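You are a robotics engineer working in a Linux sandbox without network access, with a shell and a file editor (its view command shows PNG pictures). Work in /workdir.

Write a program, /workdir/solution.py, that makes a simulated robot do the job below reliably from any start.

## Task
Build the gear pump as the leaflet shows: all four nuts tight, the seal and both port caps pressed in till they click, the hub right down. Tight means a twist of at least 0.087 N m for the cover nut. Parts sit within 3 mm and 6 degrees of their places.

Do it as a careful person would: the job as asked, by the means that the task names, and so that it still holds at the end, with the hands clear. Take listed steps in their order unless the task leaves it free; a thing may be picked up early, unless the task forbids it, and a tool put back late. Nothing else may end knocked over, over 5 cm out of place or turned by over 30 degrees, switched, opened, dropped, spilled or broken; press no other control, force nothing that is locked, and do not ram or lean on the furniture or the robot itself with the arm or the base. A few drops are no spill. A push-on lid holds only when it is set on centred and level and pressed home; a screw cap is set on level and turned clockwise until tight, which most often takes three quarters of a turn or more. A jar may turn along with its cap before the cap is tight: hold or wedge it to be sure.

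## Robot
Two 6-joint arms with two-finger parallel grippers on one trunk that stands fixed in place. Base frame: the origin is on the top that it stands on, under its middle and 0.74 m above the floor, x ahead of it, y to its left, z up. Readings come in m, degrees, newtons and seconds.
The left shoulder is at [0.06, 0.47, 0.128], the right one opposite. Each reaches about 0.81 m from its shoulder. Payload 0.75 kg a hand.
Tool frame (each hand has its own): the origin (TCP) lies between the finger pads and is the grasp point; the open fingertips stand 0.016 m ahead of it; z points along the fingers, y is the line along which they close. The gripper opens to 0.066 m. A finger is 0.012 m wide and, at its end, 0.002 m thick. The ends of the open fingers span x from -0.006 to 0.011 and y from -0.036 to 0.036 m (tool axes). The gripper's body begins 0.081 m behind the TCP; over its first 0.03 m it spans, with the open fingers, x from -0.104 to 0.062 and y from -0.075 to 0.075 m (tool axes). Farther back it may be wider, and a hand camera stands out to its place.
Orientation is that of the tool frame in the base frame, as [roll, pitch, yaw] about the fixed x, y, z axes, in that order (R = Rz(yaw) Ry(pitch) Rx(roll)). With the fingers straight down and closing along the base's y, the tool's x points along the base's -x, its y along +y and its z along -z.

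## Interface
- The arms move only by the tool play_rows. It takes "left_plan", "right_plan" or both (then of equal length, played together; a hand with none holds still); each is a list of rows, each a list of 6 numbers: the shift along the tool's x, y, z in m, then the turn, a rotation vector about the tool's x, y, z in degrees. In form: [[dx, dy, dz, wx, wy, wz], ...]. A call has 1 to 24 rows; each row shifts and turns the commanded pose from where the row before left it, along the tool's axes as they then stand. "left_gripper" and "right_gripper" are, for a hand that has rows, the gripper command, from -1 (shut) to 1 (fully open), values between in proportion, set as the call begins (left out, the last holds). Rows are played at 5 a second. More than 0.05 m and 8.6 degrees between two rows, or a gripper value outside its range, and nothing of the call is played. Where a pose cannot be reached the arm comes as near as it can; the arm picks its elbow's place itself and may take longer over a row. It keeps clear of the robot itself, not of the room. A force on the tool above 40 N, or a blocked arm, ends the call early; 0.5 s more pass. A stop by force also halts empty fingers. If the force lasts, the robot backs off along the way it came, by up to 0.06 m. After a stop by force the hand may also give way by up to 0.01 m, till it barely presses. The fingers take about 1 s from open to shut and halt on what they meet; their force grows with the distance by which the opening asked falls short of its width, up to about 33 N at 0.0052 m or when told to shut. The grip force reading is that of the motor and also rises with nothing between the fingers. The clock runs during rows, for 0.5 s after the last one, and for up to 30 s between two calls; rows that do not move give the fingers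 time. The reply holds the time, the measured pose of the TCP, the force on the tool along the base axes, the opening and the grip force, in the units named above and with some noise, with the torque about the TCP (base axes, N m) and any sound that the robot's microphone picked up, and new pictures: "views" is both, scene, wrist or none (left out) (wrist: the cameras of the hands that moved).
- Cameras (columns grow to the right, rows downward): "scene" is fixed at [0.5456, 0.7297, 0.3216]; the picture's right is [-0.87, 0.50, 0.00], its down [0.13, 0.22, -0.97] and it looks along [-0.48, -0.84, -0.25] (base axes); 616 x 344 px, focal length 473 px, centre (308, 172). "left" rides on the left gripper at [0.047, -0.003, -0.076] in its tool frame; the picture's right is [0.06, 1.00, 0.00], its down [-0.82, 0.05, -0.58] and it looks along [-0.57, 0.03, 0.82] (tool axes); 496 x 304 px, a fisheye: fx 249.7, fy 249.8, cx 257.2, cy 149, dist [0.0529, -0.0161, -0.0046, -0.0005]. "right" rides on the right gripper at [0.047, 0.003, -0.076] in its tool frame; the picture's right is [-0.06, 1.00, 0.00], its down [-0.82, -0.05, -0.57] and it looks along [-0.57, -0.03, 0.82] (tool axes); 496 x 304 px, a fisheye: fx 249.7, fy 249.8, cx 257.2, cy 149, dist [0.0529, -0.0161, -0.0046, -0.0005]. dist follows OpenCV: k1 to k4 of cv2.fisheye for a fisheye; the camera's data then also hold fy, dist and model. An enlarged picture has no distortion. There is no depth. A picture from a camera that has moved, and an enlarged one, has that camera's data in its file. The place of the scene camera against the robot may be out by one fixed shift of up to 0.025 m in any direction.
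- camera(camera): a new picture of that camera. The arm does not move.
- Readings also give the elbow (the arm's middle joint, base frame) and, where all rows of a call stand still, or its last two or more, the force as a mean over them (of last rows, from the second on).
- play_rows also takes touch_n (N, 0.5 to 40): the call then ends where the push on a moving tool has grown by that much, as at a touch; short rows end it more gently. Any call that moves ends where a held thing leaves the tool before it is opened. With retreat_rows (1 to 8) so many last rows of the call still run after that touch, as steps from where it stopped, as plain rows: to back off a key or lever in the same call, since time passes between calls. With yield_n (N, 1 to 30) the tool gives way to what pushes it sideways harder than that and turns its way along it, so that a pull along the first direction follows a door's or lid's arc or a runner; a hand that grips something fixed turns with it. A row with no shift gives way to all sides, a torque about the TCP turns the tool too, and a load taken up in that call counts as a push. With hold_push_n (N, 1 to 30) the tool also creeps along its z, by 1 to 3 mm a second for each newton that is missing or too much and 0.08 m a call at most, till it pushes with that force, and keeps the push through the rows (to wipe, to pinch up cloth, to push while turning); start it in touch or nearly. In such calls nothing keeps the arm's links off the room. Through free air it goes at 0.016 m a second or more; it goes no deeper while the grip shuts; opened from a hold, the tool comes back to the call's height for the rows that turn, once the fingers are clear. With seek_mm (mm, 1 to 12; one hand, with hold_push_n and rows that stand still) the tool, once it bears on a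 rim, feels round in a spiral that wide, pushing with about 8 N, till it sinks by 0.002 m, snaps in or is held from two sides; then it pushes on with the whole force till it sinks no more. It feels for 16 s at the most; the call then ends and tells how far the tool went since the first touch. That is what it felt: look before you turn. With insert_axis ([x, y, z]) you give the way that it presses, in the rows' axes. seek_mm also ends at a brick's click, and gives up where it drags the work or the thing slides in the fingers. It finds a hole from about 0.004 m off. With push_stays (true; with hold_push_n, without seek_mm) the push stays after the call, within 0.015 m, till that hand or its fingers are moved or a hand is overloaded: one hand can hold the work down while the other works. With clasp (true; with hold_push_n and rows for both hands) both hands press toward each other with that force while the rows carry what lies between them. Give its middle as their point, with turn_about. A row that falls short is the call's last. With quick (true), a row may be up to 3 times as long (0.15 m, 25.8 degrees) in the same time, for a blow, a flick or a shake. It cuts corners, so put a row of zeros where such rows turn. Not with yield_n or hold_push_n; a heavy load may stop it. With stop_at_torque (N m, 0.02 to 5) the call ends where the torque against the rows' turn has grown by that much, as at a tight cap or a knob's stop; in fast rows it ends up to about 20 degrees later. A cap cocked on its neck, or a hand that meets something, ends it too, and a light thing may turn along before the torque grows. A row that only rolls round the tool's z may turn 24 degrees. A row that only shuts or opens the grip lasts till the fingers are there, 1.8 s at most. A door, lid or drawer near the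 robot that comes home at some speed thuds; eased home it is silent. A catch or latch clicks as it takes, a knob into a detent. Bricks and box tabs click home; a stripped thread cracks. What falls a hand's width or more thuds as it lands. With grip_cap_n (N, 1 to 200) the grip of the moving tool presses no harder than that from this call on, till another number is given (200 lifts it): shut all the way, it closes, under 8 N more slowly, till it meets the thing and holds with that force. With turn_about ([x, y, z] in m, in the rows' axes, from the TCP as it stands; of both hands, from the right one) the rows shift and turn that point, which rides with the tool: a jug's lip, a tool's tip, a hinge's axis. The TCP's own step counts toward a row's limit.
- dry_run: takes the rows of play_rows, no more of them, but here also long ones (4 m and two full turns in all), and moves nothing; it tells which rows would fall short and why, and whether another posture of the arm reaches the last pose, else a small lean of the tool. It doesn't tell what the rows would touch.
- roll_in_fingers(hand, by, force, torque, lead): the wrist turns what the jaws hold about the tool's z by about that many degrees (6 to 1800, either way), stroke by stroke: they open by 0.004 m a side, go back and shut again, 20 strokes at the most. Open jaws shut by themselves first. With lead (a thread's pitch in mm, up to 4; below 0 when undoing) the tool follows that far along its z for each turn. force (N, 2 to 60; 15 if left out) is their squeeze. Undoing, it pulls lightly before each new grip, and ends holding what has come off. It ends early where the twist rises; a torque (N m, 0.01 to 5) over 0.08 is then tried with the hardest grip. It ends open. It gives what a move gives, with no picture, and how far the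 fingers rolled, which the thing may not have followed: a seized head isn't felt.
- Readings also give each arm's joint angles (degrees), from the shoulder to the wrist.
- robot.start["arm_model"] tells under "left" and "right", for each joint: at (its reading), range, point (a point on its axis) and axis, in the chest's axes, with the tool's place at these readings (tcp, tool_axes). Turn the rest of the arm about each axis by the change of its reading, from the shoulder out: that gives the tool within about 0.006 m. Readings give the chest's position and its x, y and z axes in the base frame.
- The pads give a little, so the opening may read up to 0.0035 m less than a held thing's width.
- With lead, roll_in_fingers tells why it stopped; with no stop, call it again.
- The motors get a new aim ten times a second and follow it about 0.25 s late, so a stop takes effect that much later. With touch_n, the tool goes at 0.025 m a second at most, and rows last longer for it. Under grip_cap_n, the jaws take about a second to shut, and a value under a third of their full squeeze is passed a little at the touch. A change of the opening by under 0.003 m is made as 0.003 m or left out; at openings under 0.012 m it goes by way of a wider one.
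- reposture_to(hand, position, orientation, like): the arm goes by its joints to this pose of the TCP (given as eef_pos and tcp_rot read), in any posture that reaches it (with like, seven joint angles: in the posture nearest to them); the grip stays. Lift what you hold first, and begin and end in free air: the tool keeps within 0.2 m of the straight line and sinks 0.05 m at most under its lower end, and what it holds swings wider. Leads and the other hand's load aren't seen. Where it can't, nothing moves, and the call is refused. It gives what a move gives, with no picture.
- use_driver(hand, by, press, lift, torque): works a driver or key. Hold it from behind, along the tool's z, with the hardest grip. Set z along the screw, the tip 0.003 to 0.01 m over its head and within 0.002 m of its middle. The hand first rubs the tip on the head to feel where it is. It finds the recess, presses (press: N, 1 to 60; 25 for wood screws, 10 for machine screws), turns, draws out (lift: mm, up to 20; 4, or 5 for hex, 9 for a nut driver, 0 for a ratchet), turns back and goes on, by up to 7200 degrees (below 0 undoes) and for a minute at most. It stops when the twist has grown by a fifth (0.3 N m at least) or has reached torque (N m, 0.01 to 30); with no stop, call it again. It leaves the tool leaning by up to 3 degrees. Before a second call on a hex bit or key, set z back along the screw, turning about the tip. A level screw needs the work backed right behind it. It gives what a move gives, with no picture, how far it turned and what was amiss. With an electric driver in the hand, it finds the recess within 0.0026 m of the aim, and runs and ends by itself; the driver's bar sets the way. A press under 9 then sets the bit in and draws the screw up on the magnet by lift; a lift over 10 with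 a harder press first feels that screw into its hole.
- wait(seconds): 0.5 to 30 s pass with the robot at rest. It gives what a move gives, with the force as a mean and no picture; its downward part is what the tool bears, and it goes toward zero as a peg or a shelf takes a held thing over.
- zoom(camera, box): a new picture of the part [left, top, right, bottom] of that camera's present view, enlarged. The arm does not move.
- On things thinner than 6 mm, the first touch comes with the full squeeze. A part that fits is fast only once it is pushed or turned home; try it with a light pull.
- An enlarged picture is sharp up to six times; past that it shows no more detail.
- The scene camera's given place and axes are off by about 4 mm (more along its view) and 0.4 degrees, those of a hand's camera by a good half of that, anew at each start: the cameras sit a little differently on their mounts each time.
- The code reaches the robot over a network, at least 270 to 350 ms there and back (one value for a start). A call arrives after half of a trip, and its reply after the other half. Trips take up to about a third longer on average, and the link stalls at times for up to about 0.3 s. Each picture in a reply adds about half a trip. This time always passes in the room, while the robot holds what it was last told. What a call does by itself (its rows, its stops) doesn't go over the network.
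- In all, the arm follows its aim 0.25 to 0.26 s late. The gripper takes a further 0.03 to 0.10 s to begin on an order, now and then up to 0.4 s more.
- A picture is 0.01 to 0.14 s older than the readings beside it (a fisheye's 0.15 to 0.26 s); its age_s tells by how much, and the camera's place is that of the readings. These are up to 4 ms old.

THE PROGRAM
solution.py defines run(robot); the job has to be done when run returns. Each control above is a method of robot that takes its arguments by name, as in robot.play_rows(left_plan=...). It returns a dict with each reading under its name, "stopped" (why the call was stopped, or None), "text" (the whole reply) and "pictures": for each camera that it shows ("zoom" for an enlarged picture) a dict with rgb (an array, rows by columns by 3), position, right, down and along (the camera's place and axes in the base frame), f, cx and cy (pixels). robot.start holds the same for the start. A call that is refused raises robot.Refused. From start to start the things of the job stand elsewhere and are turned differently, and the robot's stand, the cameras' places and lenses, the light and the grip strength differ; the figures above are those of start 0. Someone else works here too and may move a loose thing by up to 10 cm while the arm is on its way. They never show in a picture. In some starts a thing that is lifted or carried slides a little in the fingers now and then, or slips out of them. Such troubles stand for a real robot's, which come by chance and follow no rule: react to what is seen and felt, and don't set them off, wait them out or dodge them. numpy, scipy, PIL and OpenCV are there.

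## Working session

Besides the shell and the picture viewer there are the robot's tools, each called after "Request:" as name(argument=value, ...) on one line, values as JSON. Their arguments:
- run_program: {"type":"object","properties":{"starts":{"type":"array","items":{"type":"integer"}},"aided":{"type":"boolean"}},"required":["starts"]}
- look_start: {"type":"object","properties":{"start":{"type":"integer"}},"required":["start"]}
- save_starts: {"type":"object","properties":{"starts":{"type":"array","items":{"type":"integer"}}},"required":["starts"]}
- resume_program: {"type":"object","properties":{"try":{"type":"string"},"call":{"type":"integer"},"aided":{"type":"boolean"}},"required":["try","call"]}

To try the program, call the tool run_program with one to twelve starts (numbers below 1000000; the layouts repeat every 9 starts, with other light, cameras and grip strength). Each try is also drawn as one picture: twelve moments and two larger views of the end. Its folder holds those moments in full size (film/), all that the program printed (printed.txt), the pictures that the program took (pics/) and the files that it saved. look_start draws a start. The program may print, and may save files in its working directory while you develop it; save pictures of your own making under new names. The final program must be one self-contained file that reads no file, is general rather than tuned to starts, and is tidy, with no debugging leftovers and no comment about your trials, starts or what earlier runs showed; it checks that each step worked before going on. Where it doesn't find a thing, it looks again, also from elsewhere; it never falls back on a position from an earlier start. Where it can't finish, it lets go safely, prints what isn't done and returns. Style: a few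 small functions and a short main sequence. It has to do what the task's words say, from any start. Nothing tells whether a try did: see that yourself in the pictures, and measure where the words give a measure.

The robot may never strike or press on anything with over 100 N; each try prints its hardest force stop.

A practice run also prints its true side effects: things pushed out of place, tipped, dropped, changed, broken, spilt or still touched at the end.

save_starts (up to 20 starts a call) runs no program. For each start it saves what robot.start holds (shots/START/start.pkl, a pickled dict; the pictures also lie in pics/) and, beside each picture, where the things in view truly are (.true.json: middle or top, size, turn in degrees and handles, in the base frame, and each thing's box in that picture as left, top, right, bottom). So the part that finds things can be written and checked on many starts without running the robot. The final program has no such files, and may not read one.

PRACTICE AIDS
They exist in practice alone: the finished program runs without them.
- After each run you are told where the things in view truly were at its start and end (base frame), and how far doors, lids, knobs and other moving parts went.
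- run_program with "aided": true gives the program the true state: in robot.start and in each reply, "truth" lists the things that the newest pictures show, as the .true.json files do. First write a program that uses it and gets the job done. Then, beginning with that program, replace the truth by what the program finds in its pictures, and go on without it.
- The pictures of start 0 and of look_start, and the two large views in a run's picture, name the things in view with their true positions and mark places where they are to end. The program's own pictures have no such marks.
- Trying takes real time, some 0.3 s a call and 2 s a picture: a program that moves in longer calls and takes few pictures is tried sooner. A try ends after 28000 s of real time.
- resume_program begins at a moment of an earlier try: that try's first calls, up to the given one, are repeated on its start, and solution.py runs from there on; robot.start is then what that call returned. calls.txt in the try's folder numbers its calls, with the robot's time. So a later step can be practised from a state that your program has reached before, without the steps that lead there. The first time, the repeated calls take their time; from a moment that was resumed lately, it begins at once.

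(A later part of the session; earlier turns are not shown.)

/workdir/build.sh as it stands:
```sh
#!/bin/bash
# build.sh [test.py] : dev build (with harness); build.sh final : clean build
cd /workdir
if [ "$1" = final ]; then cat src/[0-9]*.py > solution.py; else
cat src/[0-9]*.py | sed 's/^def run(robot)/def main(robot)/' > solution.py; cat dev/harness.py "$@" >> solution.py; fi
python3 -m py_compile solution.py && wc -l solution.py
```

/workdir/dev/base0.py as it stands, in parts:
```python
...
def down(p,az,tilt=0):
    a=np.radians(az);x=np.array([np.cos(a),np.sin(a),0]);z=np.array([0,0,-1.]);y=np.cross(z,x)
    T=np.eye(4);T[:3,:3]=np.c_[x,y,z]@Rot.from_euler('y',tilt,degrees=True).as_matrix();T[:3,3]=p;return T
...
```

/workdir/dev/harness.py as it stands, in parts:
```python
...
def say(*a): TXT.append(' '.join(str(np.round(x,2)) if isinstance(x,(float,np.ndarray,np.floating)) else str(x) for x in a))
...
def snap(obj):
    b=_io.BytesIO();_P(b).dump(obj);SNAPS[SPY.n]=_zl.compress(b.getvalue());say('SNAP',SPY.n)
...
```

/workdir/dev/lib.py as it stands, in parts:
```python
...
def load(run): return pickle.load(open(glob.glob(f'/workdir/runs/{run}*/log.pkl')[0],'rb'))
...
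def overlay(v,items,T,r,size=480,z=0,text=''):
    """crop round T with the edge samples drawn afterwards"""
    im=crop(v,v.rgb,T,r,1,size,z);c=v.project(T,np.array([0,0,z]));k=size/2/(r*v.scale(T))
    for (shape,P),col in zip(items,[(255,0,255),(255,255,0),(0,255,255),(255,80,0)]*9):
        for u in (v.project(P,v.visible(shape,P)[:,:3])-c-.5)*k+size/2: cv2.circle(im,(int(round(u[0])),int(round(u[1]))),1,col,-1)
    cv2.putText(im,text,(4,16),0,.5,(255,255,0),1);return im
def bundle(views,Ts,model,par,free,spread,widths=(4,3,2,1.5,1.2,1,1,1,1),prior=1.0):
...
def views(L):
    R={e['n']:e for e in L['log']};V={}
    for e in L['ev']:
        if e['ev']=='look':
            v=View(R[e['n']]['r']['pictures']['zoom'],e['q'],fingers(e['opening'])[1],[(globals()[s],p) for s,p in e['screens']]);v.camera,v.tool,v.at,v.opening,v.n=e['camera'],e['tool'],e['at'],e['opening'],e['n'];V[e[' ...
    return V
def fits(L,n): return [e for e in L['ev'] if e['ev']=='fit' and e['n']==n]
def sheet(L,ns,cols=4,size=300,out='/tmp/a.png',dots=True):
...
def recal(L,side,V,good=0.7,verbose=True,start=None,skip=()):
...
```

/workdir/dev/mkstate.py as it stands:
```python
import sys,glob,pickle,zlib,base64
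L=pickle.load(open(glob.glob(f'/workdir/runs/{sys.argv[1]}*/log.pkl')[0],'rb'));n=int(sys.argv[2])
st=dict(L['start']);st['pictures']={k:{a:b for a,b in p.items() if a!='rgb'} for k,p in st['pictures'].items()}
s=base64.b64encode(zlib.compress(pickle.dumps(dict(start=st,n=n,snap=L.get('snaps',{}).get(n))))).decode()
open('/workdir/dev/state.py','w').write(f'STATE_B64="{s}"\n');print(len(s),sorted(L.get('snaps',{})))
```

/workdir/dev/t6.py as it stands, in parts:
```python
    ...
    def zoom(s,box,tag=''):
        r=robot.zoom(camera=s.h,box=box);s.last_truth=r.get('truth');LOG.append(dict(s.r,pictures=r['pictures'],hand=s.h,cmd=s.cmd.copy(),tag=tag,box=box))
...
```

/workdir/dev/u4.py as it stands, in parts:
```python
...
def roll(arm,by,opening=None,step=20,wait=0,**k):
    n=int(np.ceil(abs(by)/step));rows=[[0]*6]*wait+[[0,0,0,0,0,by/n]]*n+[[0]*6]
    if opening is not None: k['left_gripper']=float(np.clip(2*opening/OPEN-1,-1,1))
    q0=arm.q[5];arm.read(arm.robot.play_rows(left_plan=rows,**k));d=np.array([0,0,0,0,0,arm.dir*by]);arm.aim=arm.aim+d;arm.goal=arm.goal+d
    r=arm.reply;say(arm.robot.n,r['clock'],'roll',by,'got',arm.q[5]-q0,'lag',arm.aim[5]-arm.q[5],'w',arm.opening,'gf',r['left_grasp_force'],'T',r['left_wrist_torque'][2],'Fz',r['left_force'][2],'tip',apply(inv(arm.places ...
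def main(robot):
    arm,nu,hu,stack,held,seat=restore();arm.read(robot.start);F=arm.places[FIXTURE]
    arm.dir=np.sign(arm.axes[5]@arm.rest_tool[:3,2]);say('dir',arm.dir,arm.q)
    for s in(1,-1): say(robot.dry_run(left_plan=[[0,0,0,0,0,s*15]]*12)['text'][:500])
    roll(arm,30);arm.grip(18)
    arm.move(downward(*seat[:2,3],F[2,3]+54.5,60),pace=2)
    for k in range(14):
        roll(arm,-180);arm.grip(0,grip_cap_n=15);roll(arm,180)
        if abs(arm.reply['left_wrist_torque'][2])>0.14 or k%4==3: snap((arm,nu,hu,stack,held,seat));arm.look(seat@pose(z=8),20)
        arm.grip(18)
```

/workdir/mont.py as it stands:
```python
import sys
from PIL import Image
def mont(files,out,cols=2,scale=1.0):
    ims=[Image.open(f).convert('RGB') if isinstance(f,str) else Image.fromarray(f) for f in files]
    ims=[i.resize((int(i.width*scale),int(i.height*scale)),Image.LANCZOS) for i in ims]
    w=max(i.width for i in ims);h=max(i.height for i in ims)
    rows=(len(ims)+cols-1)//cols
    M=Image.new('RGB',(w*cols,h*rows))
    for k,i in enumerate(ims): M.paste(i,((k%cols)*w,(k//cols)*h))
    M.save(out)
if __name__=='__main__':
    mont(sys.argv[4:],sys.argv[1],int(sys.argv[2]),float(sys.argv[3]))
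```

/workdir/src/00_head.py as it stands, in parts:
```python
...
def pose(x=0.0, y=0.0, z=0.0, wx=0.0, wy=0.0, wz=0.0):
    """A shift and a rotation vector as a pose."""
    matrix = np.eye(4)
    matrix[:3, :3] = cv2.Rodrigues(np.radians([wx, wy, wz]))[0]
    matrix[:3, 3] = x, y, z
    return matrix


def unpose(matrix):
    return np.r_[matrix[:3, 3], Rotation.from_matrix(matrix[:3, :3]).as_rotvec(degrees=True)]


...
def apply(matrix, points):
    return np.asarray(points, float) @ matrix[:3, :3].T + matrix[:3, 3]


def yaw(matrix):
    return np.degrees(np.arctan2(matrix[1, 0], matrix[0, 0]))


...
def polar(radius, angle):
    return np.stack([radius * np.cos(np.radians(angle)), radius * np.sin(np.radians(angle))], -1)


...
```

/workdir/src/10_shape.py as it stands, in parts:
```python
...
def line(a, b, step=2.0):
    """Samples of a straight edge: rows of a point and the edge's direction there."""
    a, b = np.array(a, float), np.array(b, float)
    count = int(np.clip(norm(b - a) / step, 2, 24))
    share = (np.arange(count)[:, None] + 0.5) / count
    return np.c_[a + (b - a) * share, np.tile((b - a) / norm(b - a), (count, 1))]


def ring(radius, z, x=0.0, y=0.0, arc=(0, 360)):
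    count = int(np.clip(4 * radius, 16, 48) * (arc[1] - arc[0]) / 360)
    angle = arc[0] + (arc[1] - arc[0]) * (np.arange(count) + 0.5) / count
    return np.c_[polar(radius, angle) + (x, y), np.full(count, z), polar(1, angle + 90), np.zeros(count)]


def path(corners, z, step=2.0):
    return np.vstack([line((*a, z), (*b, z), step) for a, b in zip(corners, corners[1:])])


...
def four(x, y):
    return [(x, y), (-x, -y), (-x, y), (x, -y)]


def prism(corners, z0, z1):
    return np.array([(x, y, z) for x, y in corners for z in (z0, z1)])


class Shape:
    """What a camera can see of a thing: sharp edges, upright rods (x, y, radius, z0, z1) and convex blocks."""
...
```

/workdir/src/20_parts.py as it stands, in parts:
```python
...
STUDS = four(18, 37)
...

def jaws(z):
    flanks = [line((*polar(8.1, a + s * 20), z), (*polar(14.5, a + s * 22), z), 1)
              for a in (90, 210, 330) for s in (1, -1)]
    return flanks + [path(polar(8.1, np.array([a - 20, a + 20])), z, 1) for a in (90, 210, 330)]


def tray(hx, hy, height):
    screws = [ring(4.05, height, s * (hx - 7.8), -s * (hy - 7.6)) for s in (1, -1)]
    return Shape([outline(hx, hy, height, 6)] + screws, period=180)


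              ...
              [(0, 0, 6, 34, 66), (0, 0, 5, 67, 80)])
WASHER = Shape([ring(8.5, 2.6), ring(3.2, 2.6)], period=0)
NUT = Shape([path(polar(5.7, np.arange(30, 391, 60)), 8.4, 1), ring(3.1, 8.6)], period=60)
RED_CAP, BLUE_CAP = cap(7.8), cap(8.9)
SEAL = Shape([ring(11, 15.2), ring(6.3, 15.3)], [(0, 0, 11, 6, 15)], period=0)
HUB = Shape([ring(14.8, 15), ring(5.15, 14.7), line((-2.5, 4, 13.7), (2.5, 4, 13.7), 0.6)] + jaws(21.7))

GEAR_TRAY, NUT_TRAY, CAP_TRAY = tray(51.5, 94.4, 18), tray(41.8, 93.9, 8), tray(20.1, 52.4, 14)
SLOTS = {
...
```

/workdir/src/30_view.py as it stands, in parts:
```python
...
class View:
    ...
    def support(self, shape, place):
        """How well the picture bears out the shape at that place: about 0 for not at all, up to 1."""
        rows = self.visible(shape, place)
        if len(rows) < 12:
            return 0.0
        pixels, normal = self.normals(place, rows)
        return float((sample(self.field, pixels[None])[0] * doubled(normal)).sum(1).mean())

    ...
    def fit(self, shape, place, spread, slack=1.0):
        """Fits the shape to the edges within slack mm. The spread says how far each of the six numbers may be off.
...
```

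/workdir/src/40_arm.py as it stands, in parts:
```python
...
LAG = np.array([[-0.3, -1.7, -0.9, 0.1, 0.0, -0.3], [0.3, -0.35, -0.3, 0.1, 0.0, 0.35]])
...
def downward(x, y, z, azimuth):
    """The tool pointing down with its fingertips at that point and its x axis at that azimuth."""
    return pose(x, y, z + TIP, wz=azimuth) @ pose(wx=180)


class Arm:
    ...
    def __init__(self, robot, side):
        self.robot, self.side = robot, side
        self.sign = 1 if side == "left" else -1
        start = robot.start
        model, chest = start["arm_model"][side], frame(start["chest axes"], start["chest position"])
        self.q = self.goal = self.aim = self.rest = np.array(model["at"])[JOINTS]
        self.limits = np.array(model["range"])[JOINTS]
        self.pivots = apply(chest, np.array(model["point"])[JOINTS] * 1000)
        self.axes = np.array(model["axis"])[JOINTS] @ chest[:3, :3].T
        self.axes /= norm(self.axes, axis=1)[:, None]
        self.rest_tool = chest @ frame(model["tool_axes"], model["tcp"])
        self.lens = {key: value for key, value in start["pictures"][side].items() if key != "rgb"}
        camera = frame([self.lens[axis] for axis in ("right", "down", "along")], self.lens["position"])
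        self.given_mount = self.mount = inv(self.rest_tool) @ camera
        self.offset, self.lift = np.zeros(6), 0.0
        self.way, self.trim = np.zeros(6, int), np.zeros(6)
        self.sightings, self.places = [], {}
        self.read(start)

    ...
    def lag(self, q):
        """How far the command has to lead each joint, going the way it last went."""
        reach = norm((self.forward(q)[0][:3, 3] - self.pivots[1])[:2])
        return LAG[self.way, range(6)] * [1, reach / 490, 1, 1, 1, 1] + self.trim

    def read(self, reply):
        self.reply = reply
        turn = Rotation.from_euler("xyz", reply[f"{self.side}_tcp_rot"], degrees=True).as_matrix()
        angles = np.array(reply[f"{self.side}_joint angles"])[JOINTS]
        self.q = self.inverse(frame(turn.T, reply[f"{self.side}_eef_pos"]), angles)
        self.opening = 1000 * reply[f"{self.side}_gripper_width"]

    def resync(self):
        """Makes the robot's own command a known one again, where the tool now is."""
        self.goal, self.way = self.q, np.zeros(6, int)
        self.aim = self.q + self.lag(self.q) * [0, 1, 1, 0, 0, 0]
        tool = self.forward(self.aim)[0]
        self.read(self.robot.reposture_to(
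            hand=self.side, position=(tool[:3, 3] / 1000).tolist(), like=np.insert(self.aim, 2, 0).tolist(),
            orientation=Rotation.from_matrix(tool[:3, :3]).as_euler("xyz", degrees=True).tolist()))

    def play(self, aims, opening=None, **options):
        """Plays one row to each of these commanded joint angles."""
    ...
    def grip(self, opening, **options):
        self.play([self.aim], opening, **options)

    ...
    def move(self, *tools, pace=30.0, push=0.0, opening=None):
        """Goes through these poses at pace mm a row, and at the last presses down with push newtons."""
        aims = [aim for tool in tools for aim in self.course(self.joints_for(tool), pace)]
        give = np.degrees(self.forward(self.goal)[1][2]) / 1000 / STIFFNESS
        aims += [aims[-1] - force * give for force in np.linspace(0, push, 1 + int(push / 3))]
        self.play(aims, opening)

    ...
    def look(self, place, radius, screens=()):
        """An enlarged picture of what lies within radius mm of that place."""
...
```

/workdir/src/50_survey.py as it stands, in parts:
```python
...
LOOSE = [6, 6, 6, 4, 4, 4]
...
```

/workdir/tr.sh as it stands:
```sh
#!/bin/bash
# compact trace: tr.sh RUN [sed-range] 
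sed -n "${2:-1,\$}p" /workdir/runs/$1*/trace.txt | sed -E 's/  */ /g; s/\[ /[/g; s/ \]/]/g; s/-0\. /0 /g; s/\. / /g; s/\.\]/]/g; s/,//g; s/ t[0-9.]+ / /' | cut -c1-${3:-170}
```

```bash
cd /workdir && ./tr.sh 015 | grep -v -e look -e 'grip 18' | head -44; python3 - <<'E'
exec(open('/workdir/dev/lib.py').read())
L=load('015');ns=[e['n'] for e in L['ev'] if e['ev']=='look'];sheet(L,ns[:4],4,300)
E
```

```text
dir -1.0 [79.8 16.43 91.85 -0.75 73.61 -6.53]
left hand would fall short: row 12 (row 12: joint 6 at its end (1 is at the shoulder); short by 0.002 m and 10.0 degrees; another posture of the arm reaches the last pose
every row is in reach
399 840.8 roll 30 got -28.73 lag -0.87 w 10.3 gf 33.1 T 0.07 Fz 2.6 tip [17.5 37.2 62] [(91 58.0)] 
 401 l mv [135.3 50.6 82.2] err [-0.4 -0.1 1.3] [0 0 0.5] F [0.0 -1.5 2.2] w 18.4 
402 847.1 roll -180 got 179.34 lag 0.3 w 18.4 gf 0.1 T -0.09 Fz 1.4 tip [16.7 37.1 53.3] [(91 58.0)] 
 403 grip 0.0 -> w 10.8 f 12.8 [135.1 51.4 80.6]
404 851.6 roll 180 got -179.55 lag -0.4 w 10.8 gf 12.9 T 0.08 Fz 2.1 tip [18.1 38.9 52.8] [(91 -120.0)] 
406 855.7 roll -180 got 179.09 lag 0.6 w 17.7 gf 0.2 T -0.08 Fz 0.9 tip [16.1 37.1 52.5] [(91 -120.0)] 
 407 grip 0.0 -> w 10.8 f 14.8 [134.7 50.9 80.5]
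408 860.1 roll 180 got -179.4 lag -0.63 w 10.8 gf 14.2 T 0.1 Fz 1.5 tip [18.2 39 52.6] [(90 64.0)] 
410 864.2 roll -180 got 179.54 lag 0.01 w 17.7 gf 0.0 T -0.04 Fz 1.9 tip [17 37.1 52.4] [(90 64.0)] 
 411 grip 0.0 -> w 16.3 f 13.0 [134 50.4 80]
412 868.3 roll 180 got -179.37 lag -0.66 w 16.3 gf 12.2 T 0.08 Fz 0.9 tip [17.9 38.4 51.8] [(90 64.0)] 
414 872.7 roll -180 got 179.42 lag 0.18 w 18.4 gf 0.0 T -0.1 Fz 1.0 tip [17.1 37.2 51.7] [(90 64.0)] 
 415 grip 0.0 -> w 16.3 f 12.8 [134.5 51.3 79.4]
416 876.7 roll 180 got -179.04 lag -0.8 w 16.3 gf 12.8 T 0.12 Fz 1.5 tip [17.6 38.7 51.6] [(90 64.0)] 
SNAP 416
419 881.7 roll -180 got 179.61 lag 0.24 w 17.7 gf 0.2 T -0.08 Fz 1.5 tip [16.9 37.6 51.1] [(90 64.0)] 
 420 grip 0.0 -> w 16.3 f 12.9 [134.4 51.1 78.7]
421 885.8 roll 180 got -178.86 lag -0.9 w 16.3 gf 12.8 T 0.08 Fz 0.1 tip [18 39.2 51.1] [(90 64.0)] 
423 890.2 roll -180 got 179.35 lag 0.24 w 17.7 gf 0.1 T -0.1 Fz 0.2 tip [16.8 37.4 51.2] [(90 64.0)] 
 424 grip 0.0 -> w 16.1 f 15.9 [134.1 51.1 78.9]
425 894.3 roll 180 got -179.36 lag -0.59 w 16.1 gf 16.0 T 0.07 Fz 1.3 tip [18.2 38.9 51.3] [(90 64.0)] 
427 898.7 roll -180 got 179.06 lag 0.39 w 18.2 gf 0.1 T -0.06 Fz 0.7 tip [16.6 37.4 51] [(90 64.0)] 
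 428 grip 0.0 -> w 16.1 f 12.8 [134.3 50.8 79]
429 902.8 roll 180 got -179.37 lag -0.6 w 16.1 gf 12.5 T 0.06 Fz 0.9 tip [18.1 39.1 51] [(90 64.0)] 
431 907.3 roll -180 got 179.35 lag 0.17 w 18.2 gf 0.0 T -0.05 Fz -0.4 tip [16.4 37.5 50.8] [(90 64.0)] 
 432 grip 0.0 -> w 16.3 f 13.0 [134.1 51 78.5]
433 911.4 roll 180 got -179.07 lag -0.79 w 16.3 gf 12.7 T 0.12 Fz 1.3 tip [18.1 39.1 50.8] [(90 64.0)] 
SNAP 433
436 916.5 roll -180 got 179.47 lag 0.16 w 17.9 gf 0.0 T -0.09 Fz -0.1 tip [16.7 37.7 51] [(90 64.0)] 
 437 grip 0.0 -> w 15.6 f 12.4 [134.3 51.3 78.7]
438 920.7 roll 180 got -179.17 lag -0.64 w 15.6 gf 12.8 T 0.1 Fz 0.1 tip [17.9 39.1 51] [(90 64.0)] 
440 925.2 roll -180 got 179.47 lag 0.12 w 17.7 gf 0.0 T -0.05 Fz 0.9 tip [17.1 36.8 50.7] [(90 64.0)] 
 441 grip 0.0 -> w 16.1 f 13.3 [134.3 50.9 78.4]
442 929.4 roll 180 got -179.29 lag -0.57 w 16.1 gf 12.7 T 0.08 Fz 1.9 tip [18.3 39.1 50.4] [(90 64.0)] 
444 933.9 roll -180 got 179.41 lag 0.06 w 18.2 gf 0.0 T -0.12 Fz 0.4 tip [17.1 38 50.5] [(90 64.0)] 
 445 grip 0.0 -> w 15.9 f 12.9 [134.5 51.6 78.1]
446 937.9 roll 180 got -179.19 lag -0.73 w 16.1 gf 13.4 T 0.1 Fz -0.6 tip [17.7 38.6 50.3] [(90 64.0)] 
448 942.3 roll -180 got 179.35 lag 0.16 w 18.2 gf 0.1 T -0.07 Fz 0.8 tip [16.8 38.4 50.6] [(90 64.0)] 
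 449 grip 0.0 -> w 16.3 f 12.4 [134.6 51.5 78.3]
450 946.6 roll 180 got -179.42 lag -0.59 w 16.3 gf 12.5 T 0.06 Fz 0.2 tip [17.6 39.1 50.6] [(90 64.0)] 
SNAP 450
```

View /tmp/a.png

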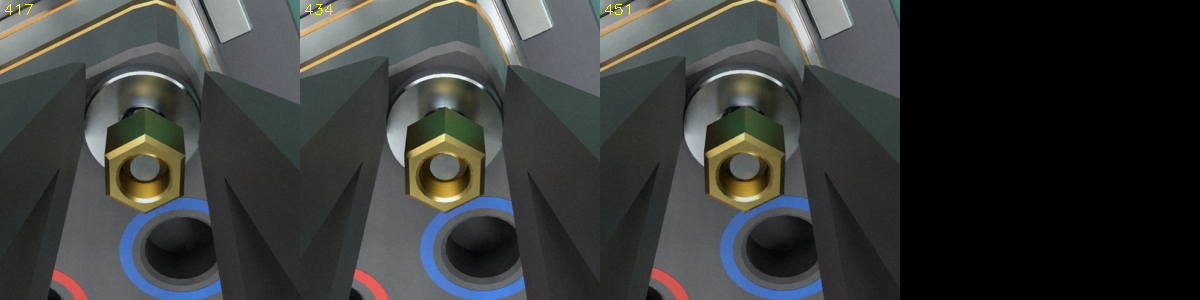

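```bash
cd /workdir && python3 - <<'E'
s=open('src/40_arm.py').read()
s=s.replace("self.way, self.trim = np.zeros(6, int), np.zeros(6)","self.way, self.trim = np.full(6, 0.5), np.zeros(6)")
s=s.replace("return LAG[self.way, range(6)] * [1, reach / 490, 1, 1, 1, 1] + self.trim","return (LAG[0] + self.way * (LAG[1] - LAG[0])) * [1, reach / 490, 1, 1, 1, 1] + self.trim")
s=s.replace("""        self.goal, self.way = self.q, np.zeros(6, int)
        self.aim = self.q + self.lag(self.q) * [0, 1, 1, 0, 0, 0]
""","""        self.goal, self.way = self.q, np.full(6, 0.5)
        self.aim = self.q + self.lag(self.q)
""")
open('src/40_arm.py','w').write(s)
s=open('dev/u4.py').read()
s=s[:s.index("    for s in(1,-1)")]+'''    roll(arm,30);arm.grip(18)
    T=downward(*seat[:2,3],F[2,3]+57,60);arm.move(T,pace=2);arm.way=np.full(6,.5);arm.play([arm.goal+arm.lag(arm.goal)]*2)
    for k in range(16):
        roll(arm,-180);arm.grip(0,grip_cap_n=20);roll(arm,180,stop_at_torque=0.1)
        if arm.reply['stopped']: break
        if k==8: snap((arm,nu,hu,stack,held,seat))
        arm.grip(18)
    say(arm.reply['text'][-300:]);arm.look(seat@pose(z=8),20)
    for k in range(14): roll(arm,3)
    arm.look(seat@pose(z=8),20)
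'''
open('dev/u4.py','w').write(s)
E
./build.sh dev/state.py dev/ub.py dev/u4.py
```

```text
792 solution.py
```

Request:
resume_program(try="014_start0", call=396, aided=true)

```text
start 0: the program ran to its end; ended at 984 s after 71 calls; force stops 0; side effects: gear nut is still touched; picture: runs/016_start0/film.png
truly, at the start (base frame, m): drive gear middle [0.069, -0.275, 0.045], turned 90.0 degrees; idler gear middle [0.069, -0.21, 0.027], turned 90.0 degrees; dowel pin middle [0.02, -0.242, 0.028], turned 90.0 degrees; wear plate middle [0.17, -0.299, 0.018], turned 90.0 degrees; dowel pin middle [0.02, -0.178, 0.028], turned 90.0 degrees; wear plate middle [0.175, -0.166, 0.018], turned 93.0 degrees; thick washer middle [0.123, 0.171, 0.018], turned 90.0 degrees; thick washer middle [0.123, 0.217, 0.018], turned 90.0 degrees; thick washer middle [0.123, 0.263, 0.018], turned 90.0 degrees; thick washer middle [0.123, 0.309, 0.018], turned 90.0 degrees; gear case middle [0.265, -0.132, 0.01], turned 88.0 degrees; front cover middle [0.063, 0.146, 0.01], turned 99.0 degrees; coupling hub middle [0.055, 0.271, 0.011], turned 113.0 degrees; cover nut middle [0.158, 0.177, 0.013], turned 84.0 degrees; cover nut middle [0.18, 0.223, 0.013], turned 81.0 degrees; cover nut middle [0.155, 0.273, 0.013], turned 91.0 degrees
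truly, at the end (base frame, m): drive gear middle [0.115, 0.001, 0.062], turned 90.0 degrees; wear plate middle [0.115, 0.015, 0.032], turned 89.0 degrees; wear plate middle [0.115, 0.015, 0.056], turned 90.0 degrees; thick washer middle [0.133, 0.052, 0.079], turned 89.0 degrees; thick washer middle [0.097, 0.052, 0.079], turned 89.0 degrees; thick washer middle [0.132, -0.022, 0.079], turned 90.0 degrees; gear case middle [0.115, 0.015, 0.044], turned 90.0 degrees; front cover middle [0.115, 0.015, 0.068], turned 89.0 degrees; coupling hub middle [0.055, 0.271, 0.011], turned 113.0 degrees; cover nut middle [0.158, 0.177, 0.013], turned 84.0 degrees; cover nut middle [0.18, 0.223, 0.013], turned 81.0 degrees; cover nut middle [0.133, 0.052, 0.085], turned 77.0 degrees; cover nut middle [0.153, 0.312, 0.013], turned 87.0 degrees; port cap middle [0.245, -0.01, 0.018], turned 90.0 degrees; port cap middle [0.245, 0.04, 0.018], turned 90.0 degrees; rear cover middle [0.115, 0.015, 0.05], turned 89.0 degrees
calls 467 clock 983.7 real 330
```

```bash
cd /workdir && ./tr.sh 016 | grep -v -e look -e 'grip ' -e 'roll -180' | head -50
```

```text
dir -1.0 [79.79 16.43 91.9 -0.76 73.55 -6.55]
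397 840.2 roll 30 got -28.83 lag -0.75 w 10.3 gf 33.4 T 0.05 Fz 4.0 tip [17.6 37.3 61.7] [(91 58.0)] 
 399 l mv [135.3 50.6 84.7] err [-0.5 -0.3 0.8] [-0.2 -0.1 0.7] F [0.5 -0.7 3.1] w 18.4 
403 853.5 roll 180 got -179.27 lag -0.59 w 10.6 gf 17.6 T 0.09 Fz -0.2 tip [19.4 38.9 57.4] [(91 -121.0)] 
407 862.4 roll 180 got -179.45 lag -0.67 w 10.6 gf 17.6 T 0.05 Fz -0.1 tip [18.7 37 57.2] [(90 60.0)] 
411 872.5 roll 180 got -179.46 lag -0.74 w 10.6 gf 17.5 T 0.07 Fz -0.6 tip [19.4 38.7 57] [(90 -119.0)] 
415 882.0 roll 180 got -178.98 lag -0.88 w 10.6 gf 18.3 T 0.09 Fz 0.3 tip [18.6 37.3 56.8] [(89 64.0)] 
419 892.1 roll 180 got -179.24 lag -0.8 w 10.6 gf 18.4 T 0.06 Fz 0.2 tip [19.4 38.1 56.6] [(89 -113.0)] 
423 900.9 roll 180 got -179.29 lag -0.78 w 9.2 gf 19.4 T 0.12 Fz -0.4 tip [18.7 37.1 56.7] [(88 91.0)] 
427 909.5 roll 180 got -179.89 lag -0.21 w 9.2 gf 19.7 T 0.08 Fz 0.0 tip [18.7 37.8 56.4] [(88 -89.0)] 
431 920.3 roll 180 got -179.68 lag -0.56 w 9.2 gf 20.1 T 0.08 Fz 0.3 tip [19 37.9 56.2] [(87 91.0)] 
435 930.9 roll 180 got -179.14 lag -0.99 w 9.2 gf 19.4 T 0.09 Fz -0.3 tip [18.8 37.6 56.4] [(87 -88.0)] 
SNAP 435
439 939.8 roll 180 got -179.47 lag -0.59 w 9.2 gf 18.9 T 0.08 Fz 0.6 tip [19.1 38.1 56.4] [(86 91.0)] 
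443 948.6 roll 180 got -179.75 lag -0.31 w 9.2 gf 18.1 T 0.08 Fz 0.6 tip [18.8 37.5 56.3] [(86 -89.0)] 
447 957.8 roll 180 got -179.58 lag -0.52 w 9.2 gf 19.6 T 0.15 Fz -0.5 tip [18.7 37.4 56.4] [(85 92.0)] 
 # 451 play_rows stopped in row 4 (left hand): the held thing left the tool; the commanded pose is now the measured one
451 965.8 roll 180 got -60.11 lag -119.77 w 0.0 gf 25.7 T 0.0 Fz 0.4 tip [9.9 38 56.6] [(85 77.0)] stopped in row 4 (left hand): the held thing left the tool; the command
ght_elbow: [-0.0051 -0.481 0.427]
left joints allow a turn about the tool's z of: [250.0 -90.0]
chest position: [-0.0 0.0 0.128]
chest axes: [[1.0 0.0 0.0] [0.0 1.0 0.0] [0.0 0.0 1.0]]
stopped in row 4 (left hand): the held thing left the tool; the commanded pose is now the measured one
453 967.5 roll 3 got -2.27 lag -120.5 w 0.0 gf 25.9 T 0.04 Fz -0.8 tip [9.6 38.2 56.6] [(85 77.0)] 
454 968.7 roll 3 got -3.23 lag -120.27 w 0.0 gf 25.8 T 0.08 Fz 0.2 tip [9.5 38.2 56.6] [(85 77.0)] 
455 970.0 roll 3 got -2.63 lag -120.64 w 0.0 gf 25.2 T 0.08 Fz -0.8 tip [9.7 37.9 56.6] [(85 77.0)] 
456 971.3 roll 3 got -3.06 lag -120.58 w 0.0 gf 25.6 T 0.1 Fz 1.0 tip [9.7 38.3 56.6] [(85 77.0)] 
457 972.5 roll 3 got -3.25 lag -120.33 w 0.0 gf 26.2 T 0.11 Fz 0.8 tip [9.8 38.7 56.5] [(85 77.0)] 
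458 973.7 roll 3 got -2.57 lag -120.76 w 0.0 gf 25.8 T 0.12 Fz -0.8 tip [9.7 38.7 56.5] [(85 77.0)] 
459 975.0 roll 3 got -3.55 lag -120.21 w 0.0 gf 25.7 T 0.07 Fz 1.1 tip [9.5 38.3 56.6] [(85 77.0)] 
460 976.2 roll 3 got -2.89 lag -120.32 w 0.0 gf 26.0 T 0.07 Fz 0.2 tip [9.4 38.3 56.6] [(85 77.0)] 
461 977.4 roll 3 got -2.93 lag -120.4 w 0.0 gf 25.3 T 0.04 Fz -0.3 tip [9.3 38.5 56.6] [(85 77.0)] 
462 978.8 roll 3 got -2.52 lag -120.88 w 0.0 gf 25.5 T 0.12 Fz 2.3 tip [9.4 38.4 56.5] [(85 77.0)] 
463 980.0 roll 3 got -3.64 lag -120.24 w 0.0 gf 25.8 T 0.06 Fz -0.6 tip [9.3 38.7 56.5] [(85 77.0)] 
464 981.2 roll 3 got -2.58 lag -120.67 w 0.0 gf 25.6 T 0.11 Fz 1.9 tip [9.4 38.6 56.4] [(85 77.0)] 
465 982.5 roll 3 got -3.1 lag -120.57 w 0.0 gf 25.8 T 0.06 Fz -0.8 tip [9.2 39.8 56.4] [(85 77.0)] 
466 983.7 roll 3 got -3.17 lag -120.39 w 0.0 gf 25.8 T 0.03 Fz 1.2 tip [9.4 37.6 56.7] [(85 77.0)] 
```

```bash
cd /workdir && python3 dev/mkstate.py 016 435 && python3 - <<'E'
s=open('dev/u4.py').read()
s=s[:s.index("    roll(arm,30)")]+'''    arm.grip(18)
    T=downward(*seat[:2,3],F[2,3]+54,60);arm.move(pose(z=2)@T,T,pace=2);arm.way=np.full(6,.5);arm.play([arm.goal+arm.lag(arm.goal)]*2)
    for k in range(2):
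        roll(arm,-180);arm.grip(0,grip_cap_n=200);roll(arm,180);arm.grip(18)
    roll(arm,-180);arm.grip(0);roll(arm,120);arm.grip(18);roll(arm,-120);arm.grip(0);snap((arm,nu,hu,stack,held,seat))
    roll(arm,30)
    for k in range(26):
        roll(arm,3)
        if arm.reply['stopped']: break
    arm.look(seat@pose(z=8),20)
'''
open('dev/u4.py','w').write(s)
E
./build.sh dev/state.py dev/ub.py dev/u4.py
```

```text
13076 [435]
792 solution.py
```

Request:
resume_program(try="016_start0", call=435, aided=true)

```text
start 0: the program ran to its end; ended at 998 s after 45 calls; force stops 0; side effects: gear nut is still touched; picture: runs/017_start0/film.png
truly, at the start (base frame, m): drive gear middle [0.069, -0.275, 0.045], turned 90.0 degrees; idler gear middle [0.069, -0.21, 0.027], turned 90.0 degrees; dowel pin middle [0.02, -0.242, 0.028], turned 90.0 degrees; wear plate middle [0.17, -0.299, 0.018], turned 90.0 degrees; dowel pin middle [0.02, -0.178, 0.028], turned 90.0 degrees; wear plate middle [0.175, -0.166, 0.018], turned 93.0 degrees; thick washer middle [0.123, 0.171, 0.018], turned 90.0 degrees; thick washer middle [0.123, 0.217, 0.018], turned 90.0 degrees; thick washer middle [0.123, 0.263, 0.018], turned 90.0 degrees; thick washer middle [0.123, 0.309, 0.018], turned 90.0 degrees; gear case middle [0.265, -0.132, 0.01], turned 88.0 degrees; front cover middle [0.063, 0.146, 0.01], turned 99.0 degrees; coupling hub middle [0.055, 0.271, 0.011], turned 113.0 degrees; cover nut middle [0.158, 0.177, 0.013], turned 84.0 degrees; cover nut middle [0.18, 0.223, 0.013], turned 81.0 degrees; cover nut middle [0.155, 0.273, 0.013], turned 91.0 degrees
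truly, at the end (base frame, m): drive gear middle [0.115, 0.002, 0.062], turned 89.0 degrees; wear plate middle [0.115, 0.015, 0.032], turned 89.0 degrees; wear plate middle [0.115, 0.015, 0.056], turned 90.0 degrees; thick washer middle [0.133, 0.052, 0.079], turned 87.0 degrees; thick washer middle [0.097, 0.052, 0.079], turned 89.0 degrees; thick washer middle [0.132, -0.022, 0.079], turned 90.0 degrees; gear case middle [0.115, 0.015, 0.044], turned 90.0 degrees; front cover middle [0.115, 0.015, 0.068], turned 89.0 degrees; coupling hub middle [0.055, 0.271, 0.011], turned 113.0 degrees; cover nut middle [0.158, 0.177, 0.013], turned 84.0 degrees; cover nut middle [0.18, 0.223, 0.013], turned 81.0 degrees; cover nut middle [0.133, 0.052, 0.085], turned 63.0 degrees; cover nut middle [0.153, 0.312, 0.013], turned 87.0 degrees; port cap middle [0.245, -0.01, 0.018], turned 90.0 degrees; port cap middle [0.245, 0.04, 0.018], turned 90.0 degrees; rear cover middle [0.115, 0.015, 0.05], turned 89.0 degrees
calls 480 clock 996.9 real 164
```

```bash
cd /workdir && ./tr.sh 017 | grep -v -e look -e 'grip ' -e 'roll -1' | cut -d' ' -f1,3- | head -50
```

```text
dir [79.79 16.84 92.41 -1.03 72.82 -35.43]
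 l mv [135.3 50.6 81.7] err [0.4 -0.5 2.3] [-0.2 0 0.4] F [0.0 -2.1 2.3] w 18.2 
441 roll 180 got -179.47 lag -0.53 w 9.0 gf 32.8 T 0.06 Fz 1.3 tip [19.3 38.5 55.5] [(86 92.0)] 
445 roll 180 got -179.59 lag -0.41 w 9.0 gf 33.0 T 0.08 Fz 0.2 tip [18.8 37.9 55] [(86 -89.0)] 
449 roll 120 got -119.72 lag -0.39 w 9.0 gf 33.1 T 0.07 Fz 0.2 tip [18.5 38 54.8] [(85 151.0)] 
SNAP
453 roll 30 got -29.34 lag -0.58 w 9.0 gf 33.1 T 0.07 Fz 0.2 tip [18.5 37.2 54.9] [(85 122.0)] 
454 roll 3 got -3.02 lag -0.56 w 9.0 gf 33.3 T 0.07 Fz 0.4 tip [18.5 37.2 54.8] [(85 118.0)] 
455 roll 3 got -2.75 lag -0.81 w 9.0 gf 32.2 T 0.1 Fz -0.3 tip [18.5 37.2 54.8] [(85 115.0)] 
456 roll 3 got -3.22 lag -0.59 w 9.0 gf 32.8 T 0.07 Fz 0.5 tip [18.5 37.2 54.8] [(85 112.0)] 
457 roll 3 got -3.1 lag -0.49 w 9.0 gf 33.2 T 0.1 Fz 4.4 tip [18.5 37.2 54.8] [(85 109.0)] 
458 roll 3 got -2.63 lag -0.87 w 9.0 gf 33.3 T 0.13 Fz 0.1 tip [18.5 37.2 54.8] [(85 107.0)] 
459 roll 3 got -3.12 lag -0.75 w 9.0 gf 33.3 T 0.11 Fz 0.3 tip [18.5 37.2 54.8] [(85 103.0)] 
460 roll 3 got -2.91 lag -0.84 w 9.0 gf 32.6 T 0.15 Fz 0.5 tip [18.5 37.2 54.8] [(85 100.0)] 
461 roll 3 got -3.37 lag -0.47 w 9.0 gf 33.0 T 0.11 Fz -0.3 tip [18.4 37.3 54.8] [(85 97.0)] 
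462 roll 3 got -2.81 lag -0.66 w 9.0 gf 33.1 T 0.14 Fz 3.7 tip [18.4 37.3 54.8] [(85 94.0)] 
463 roll 3 got -2.8 lag -0.86 w 9.0 gf 33.0 T 0.15 Fz -0.2 tip [18.4 37.3 54.8] [(85 92.0)] 
464 roll 3 got -3.2 lag -0.67 w 9.0 gf 32.6 T 0.19 Fz 0.3 tip [18.4 37.3 54.8] [(85 89.0)] 
465 roll 3 got -2.53 lag -1.14 w 9.0 gf 32.7 T 0.17 Fz -0.2 tip [18.4 37.3 54.8] [(85 86.0)] 
466 roll 3 got -3.67 lag -0.47 w 9.0 gf 33.0 T 0.13 Fz 4.5 tip [18.4 37.3 54.8] [(85 83.0)] 
467 roll 3 got -2.42 lag -1.05 w 9.0 gf 33.4 T 0.13 Fz 0.0 tip [18.4 37.3 54.8] [(85 81.0)] 
468 roll 3 got -3.07 lag -0.98 w 9.2 gf 32.8 T 0.18 Fz 0.1 tip [18.4 37.3 54.8] [(85 78.0)] 
469 roll 3 got -2.9 lag -1.08 w 9.2 gf 33.1 T 0.17 Fz -0.2 tip [18.4 37.4 54.7] [(85 76.0)] 
470 roll 3 got -3.18 lag -0.91 w 9.2 gf 33.1 T 0.2 Fz 0.7 tip [18.3 37.4 54.8] [(85 73.0)] 
471 roll 3 got -2.9 lag -1.01 w 9.2 gf 33.2 T 0.23 Fz 0.2 tip [18.3 37.4 54.8] [(85 71.0)] 
472 roll 3 got -2.78 lag -1.23 w 9.2 gf 33.3 T 0.21 Fz 0.8 tip [18.2 37.5 54.7] [(85 69.0)] 
473 roll 3 got -2.99 lag -1.24 w 9.2 gf 32.6 T 0.22 Fz -0.1 tip [18.2 37.5 54.7] [(85 67.0)] 
474 roll 3 got -3.04 lag -1.2 w 9.2 gf 32.5 T 0.25 Fz 0.7 tip [18.1 37.6 54.7] [(85 65.0)] 
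475 roll 3 got -3.43 lag -0.76 w 9.4 gf 32.8 T 0.23 Fz 2.4 tip [17.7 37.8 54.9] [(85 65.0)] 
476 roll 3 got -2.91 lag -0.85 w 9.7 gf 33.0 T 0.23 Fz 0.1 tip [17.5 38 54.9] [(85 64.0)] 
477 roll 3 got -3.17 lag -0.68 w 9.7 gf 33.2 T 0.18 Fz 1.8 tip [17.3 38.2 54.9] [(85 64.0)] 
478 roll 3 got -3.1 lag -0.58 w 9.9 gf 33.5 T 0.2 Fz 2.6 tip [17.1 38.6 54.7] [(85 63.0)] 
479 roll 3 got -2.72 lag -0.86 w 9.9 gf 33.2 T 0.21 Fz 2.0 tip [17 38.8 54.7] [(85 63.0)] 
```

```bash
cd /workdir
ls pics; grep -l scene runs/00[2-4]*/pics/*zoom.json 2>/dev/null | head; python3 - <<'E'
exec(open('/workdir/dev/lib.py').read())
L=load('014');V=views(L);ims=[]
for n in(242,244,246):
    v=V[n];P=fits(L,n)[-1]['place'];P=pose(*P[:3,3],wz=23);P,_=v.fit(HUB,P,[1,1,1,.2,.2,5],1.5);print(unpose(P),v.support(HUB,P));ims.append(overlay(v,[(HUB,P)],P,19,440,z=15))
mont(ims,'/tmp/a.png',3)
E
```

```text
a.png
b.png
m_005_start7.png
m_009_start0.png
[ 58.74 271.03   0.96  -0.27  -0.15  22.92] 0.7130751417796576
[ 58.72 271.01   1.18   0.21  -0.08  23.96] 0.7739086222109531
[ 60.31 270.69  -2.87  -0.07   0.2   22.83] 0.7478968694033029
```

View /tmp/a.png

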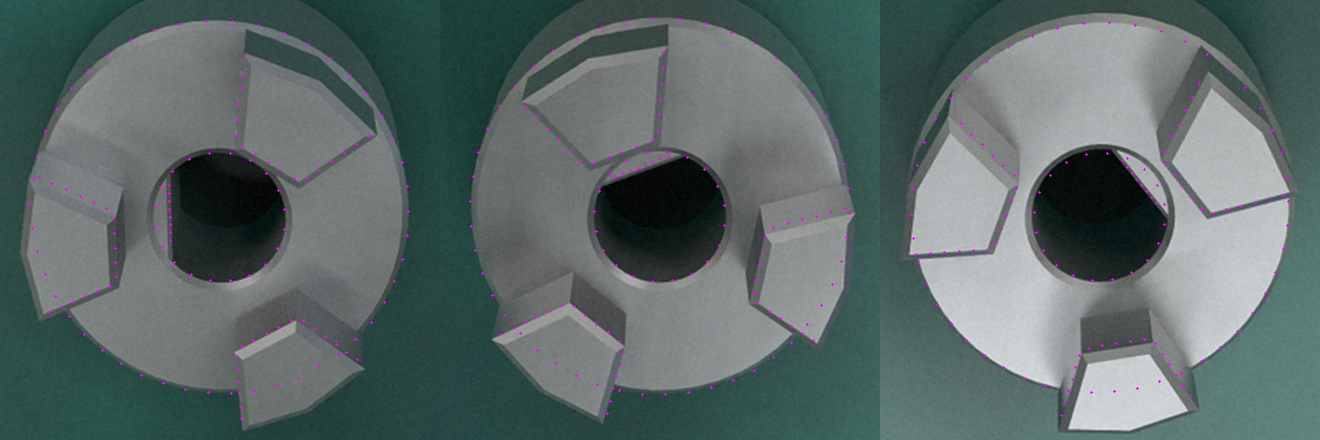

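```bash
cd /workdir && cat >> dev/lib.py <<'E'
def shared(V,ns,T,model,par,free,spread=(.25,.25,.25,.15,.15,.4),widths=(6,4,3,2,1.5,1.2,1.2),prior=1.0):
    """one common place (x,y,yaw free via ox,oy,oa) for several views"""
    def m(p):
        S=model(p);P=pose(p['ox'],p['oy'],0,wz=p['oa']);S2=Shape([np.c_[apply(P,S.edges[:,:3]),S.edges[:,3:]@P[:3,:3].T]],[(*apply(P,(x,y,0))[:2],r,a,b) for x,y,r,a,b in S.rods]);S2.hulls=[np.c_[h[:,:3]@P[:3,:3].T,h[:,3]-h[:,:3]@P[:3,:3].T@P[:3,3]] for h in S.hulls];return S2
    Ts,p=bundle([V[n] for n in ns],[T]*len(ns),m,dict(par,ox=0,oy=0,oa=0),free+['ox','oy','oa'],np.array(spread),widths,prior)
    return [t@pose(p['ox'],p['oy'],0,wz=p['oa']) for t in Ts],p
E
cat > dev/s4.py <<'E'
exec(open('/workdir/dev/lib.py').read())
FIXTURE=Shape([FIXTURE.edges[FIXTURE.edges[:,2]!=0]],[(x,y,2.86,28,62) for x,y in STUDS],[prism(four(28,47),-20,27)],period=180)
L=load('014');V=views(L);arm=recal(L,'left',V)
P0=lambda n:arm.shift[n]@fits(L,n)[-1]['place']
for n in(239,263,290,292,294): S=globals()[fits(L,n)[-1]['shape']];P,_=V[n].fit(S,P0(n),LOOSE);print(n,unpose(P))
G=arm.places[NUT_TRAY][2,3]
def hub(p):
    J=[np.array([polar(p['ri'],a-p['ai']),polar(p['ro'],a-p['ao']),polar(p['rp'],a),polar(p['ro'],a+p['ao']),polar(p['ri'],a+p['ai'])]) for a in(90,210,330)]
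    E=[ring(p['r'],p['z']),ring(p['rb'],p['zb']),line((-2.6,p['f'],p['zf']),(2.6,p['f'],p['zf']),.6)]+[path([*j,j[0]],p['zj'],1.1) for j in J]
    return Shape(E,blocks=[prism(j,15,21) for j in J])
T=pose(*P0(244)[:2,3],G,wz=23.3)
Ts,p=shared(V,[242,244,246],T,hub,dict(r=14.8,z=14.6,rb=5.15,zb=14.5,f=4,zf=13.7,ri=8.1,ai=20,ro=14.5,ao=22,rp=14.6,zj=21.7),['r','z','rb','zb','f','zf','ri','ai','ro','ao','rp','zj'])
ims=[overlay(V[n],[(hub(p),t)],t,19,300,z=15) for n,t in zip([242,246],Ts[::2])]
w=lambda p:Shape([ring(p['r'],p['z']),ring(p['ri'],p['zi'])])
Ts,p=shared(V,[249,251,253],pose(*P0(251)[:2,3],G+16),w,dict(r=8.5,z=2.6,ri=3.2,zi=2.6),['r','z','ri','zi']);ims+=[overlay(V[251],[(w(p),Ts[1])],Ts[1],11,300,z=3)]
nt=lambda p:Shape([path(polar(p['r'],np.arange(30,391,60)),p['z'],1.05),ring(p['ri'],p['zi'])])
Ts,p=shared(V,[256,258,260],pose(*P0(258)[:2,3],G+8,wz=yaw(P0(258))),nt,dict(r=5.7,z=8.4,ri=3.1,zi=8.6),['r','z','ri','zi']);ims+=[overlay(V[258],[(nt(p),Ts[1])],Ts[1],9,300,z=8)]
mont(ims,'/tmp/a.png',4)
E
python3 dev/s4.py; python3 -c "
from PIL import Image
import glob,json
for f in sorted(glob.glob('/workdir/runs/00[2-5]*/pics/*zoom.json')):
    d=json.load(open(f))
    if abs(d['position'][2]-.32)<.25 and d['position'][1]>.55: print(f,d['f'])
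" | head -12
```

```text
left [ 0.   -0.56  0.09  0.78 -1.23 -3.22] -1.3 [ 0.34  3.13  2.33  0.31 -0.14 -0.18] {'FIXTURE': array([117.91,  15.72,  29.59,   0.6 ]), 'NUT_TRAY': array([148.29, 240.62,   0.6 ,   0.71])}
239 [148.27 240.5   -0.11  -0.76  -0.28   0.74]
263 [ 66.33 146.36  -0.12  -0.03   0.09   9.72]
290 [116.7   16.39  59.64   0.54  -1.45   0.95]
292 [116.34  16.96  58.68   0.43  -0.04   0.92]
294 [117.62  16.23  58.81  -0.57   0.39   0.63]
{'r': 14.65, 'z': 14.25, 'rb': 5.15, 'zb': 14.7, 'f': 3.79, 'zf': 14.32, 'ri': 7.94, 'ai': 19.25, 'ro': 14.44, 'ao': 21.47, 'rp': 14.48, 'zj': 22.08, 'ox': 0.11, 'oy': 0.17, 'oa': 0.29} support [0.87, 0.91, 0.88]
{'r': 8.32, 'z': 3.87, 'ri': 3.14, 'zi': 3.68, 'ox': 0.06, 'oy': 0.65, 'oa': -0.0} support [0.95, 0.93, 0.96]
{'r': 5.58, 'z': 9.15, 'ri': 3.26, 'zi': 9.56, 'ox': 0.04, 'oy': 0.15, 'oa': -0.03} support [0.96, 0.96, 0.97]
/workdir/runs/003_start0/pics/001_zoom.json 2322.3
/workdir/runs/003_start0/pics/002_zoom.json 2322.3
/workdir/runs/003_start0/pics/003_zoom.json 2322.3
/workdir/runs/003_start0/pics/004_zoom.json 2322.3
/workdir/runs/003_start0/pics/005_zoom.json 2501.0
/workdir/runs/003_start0/pics/006_zoom.json 2501.0
/workdir/runs/003_start0/pics/007_zoom.json 1711.2
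/workdir/runs/003_start0/pics/008_zoom.json 1548.2
/workdir/runs/003_start0/pics/009_zoom.json 759.6
/workdir/runs/005_start7/pics/036_zoom.json 2501.0
/workdir/runs/005_start7/pics/037_zoom.json 2709.4
/workdir/runs/005_start7/pics/038_zoom.json 2955.7
```

View /tmp/a.png

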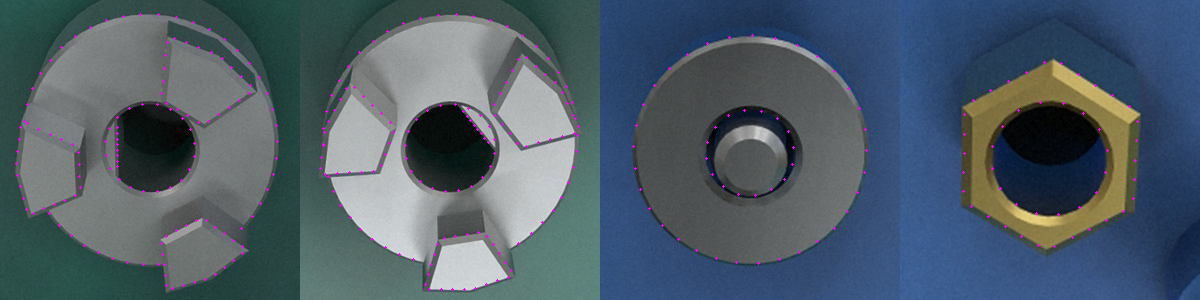

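```bash
cd /workdir && python3 - <<'E'
s=open('src/20_parts.py').read()
a=s.index('def jaws');b=s.index('def tray')
s=s[:a]+'''def hub():
    jaws = [polar(np.array([7.95, 14.45, 14.45, 14.45, 7.95, 7.95]), np.array([-19, -21.5, 0, 21.5, 19, -19]) + a)
            for a in (90, 210, 330)]
    edges = [ring(14.65, 14.1), ring(5.15, 14.5), line((-2.6, 3.8, 14.1), (2.6, 3.8, 14.1), 0.6)]
    return Shape(edges + [path(jaw, 21.8, 1.1) for jaw in jaws], blocks=[prism(jaw, 15, 21) for jaw in jaws])


'''+s[b:]
s=s.replace("HUB = Shape([ring(14.8, 15), ring(5.15, 14.7), line((-2.5, 4, 13.7), (2.5, 4, 13.7), 0.6)] + jaws(21.7))","HUB = hub()")
s=s.replace("WASHER = Shape([ring(8.5, 2.6), ring(3.2, 2.6)], period=0)","WASHER = Shape([ring(8.32, 2.8), ring(3.14, 2.6)], period=0)")
s=s.replace("path(polar(5.7, np.arange(30, 391, 60)), 8.4, 1), ring(3.1, 8.6)","path(polar(5.6, np.arange(0, 361, 60)), 8.5, 1), ring(3.26, 8.8)")
s=s.replace("tray(41.8, 93.9, 8)","tray(41.8, 93.9, 7.3)")
open('src/20_parts.py','w').write(s)
E
python3 mont.py /tmp/a.png 2 1.0 runs/003_start0/pics/003_zoom.png runs/003_start0/pics/004_zoom.png
```

```text
(no output)
```

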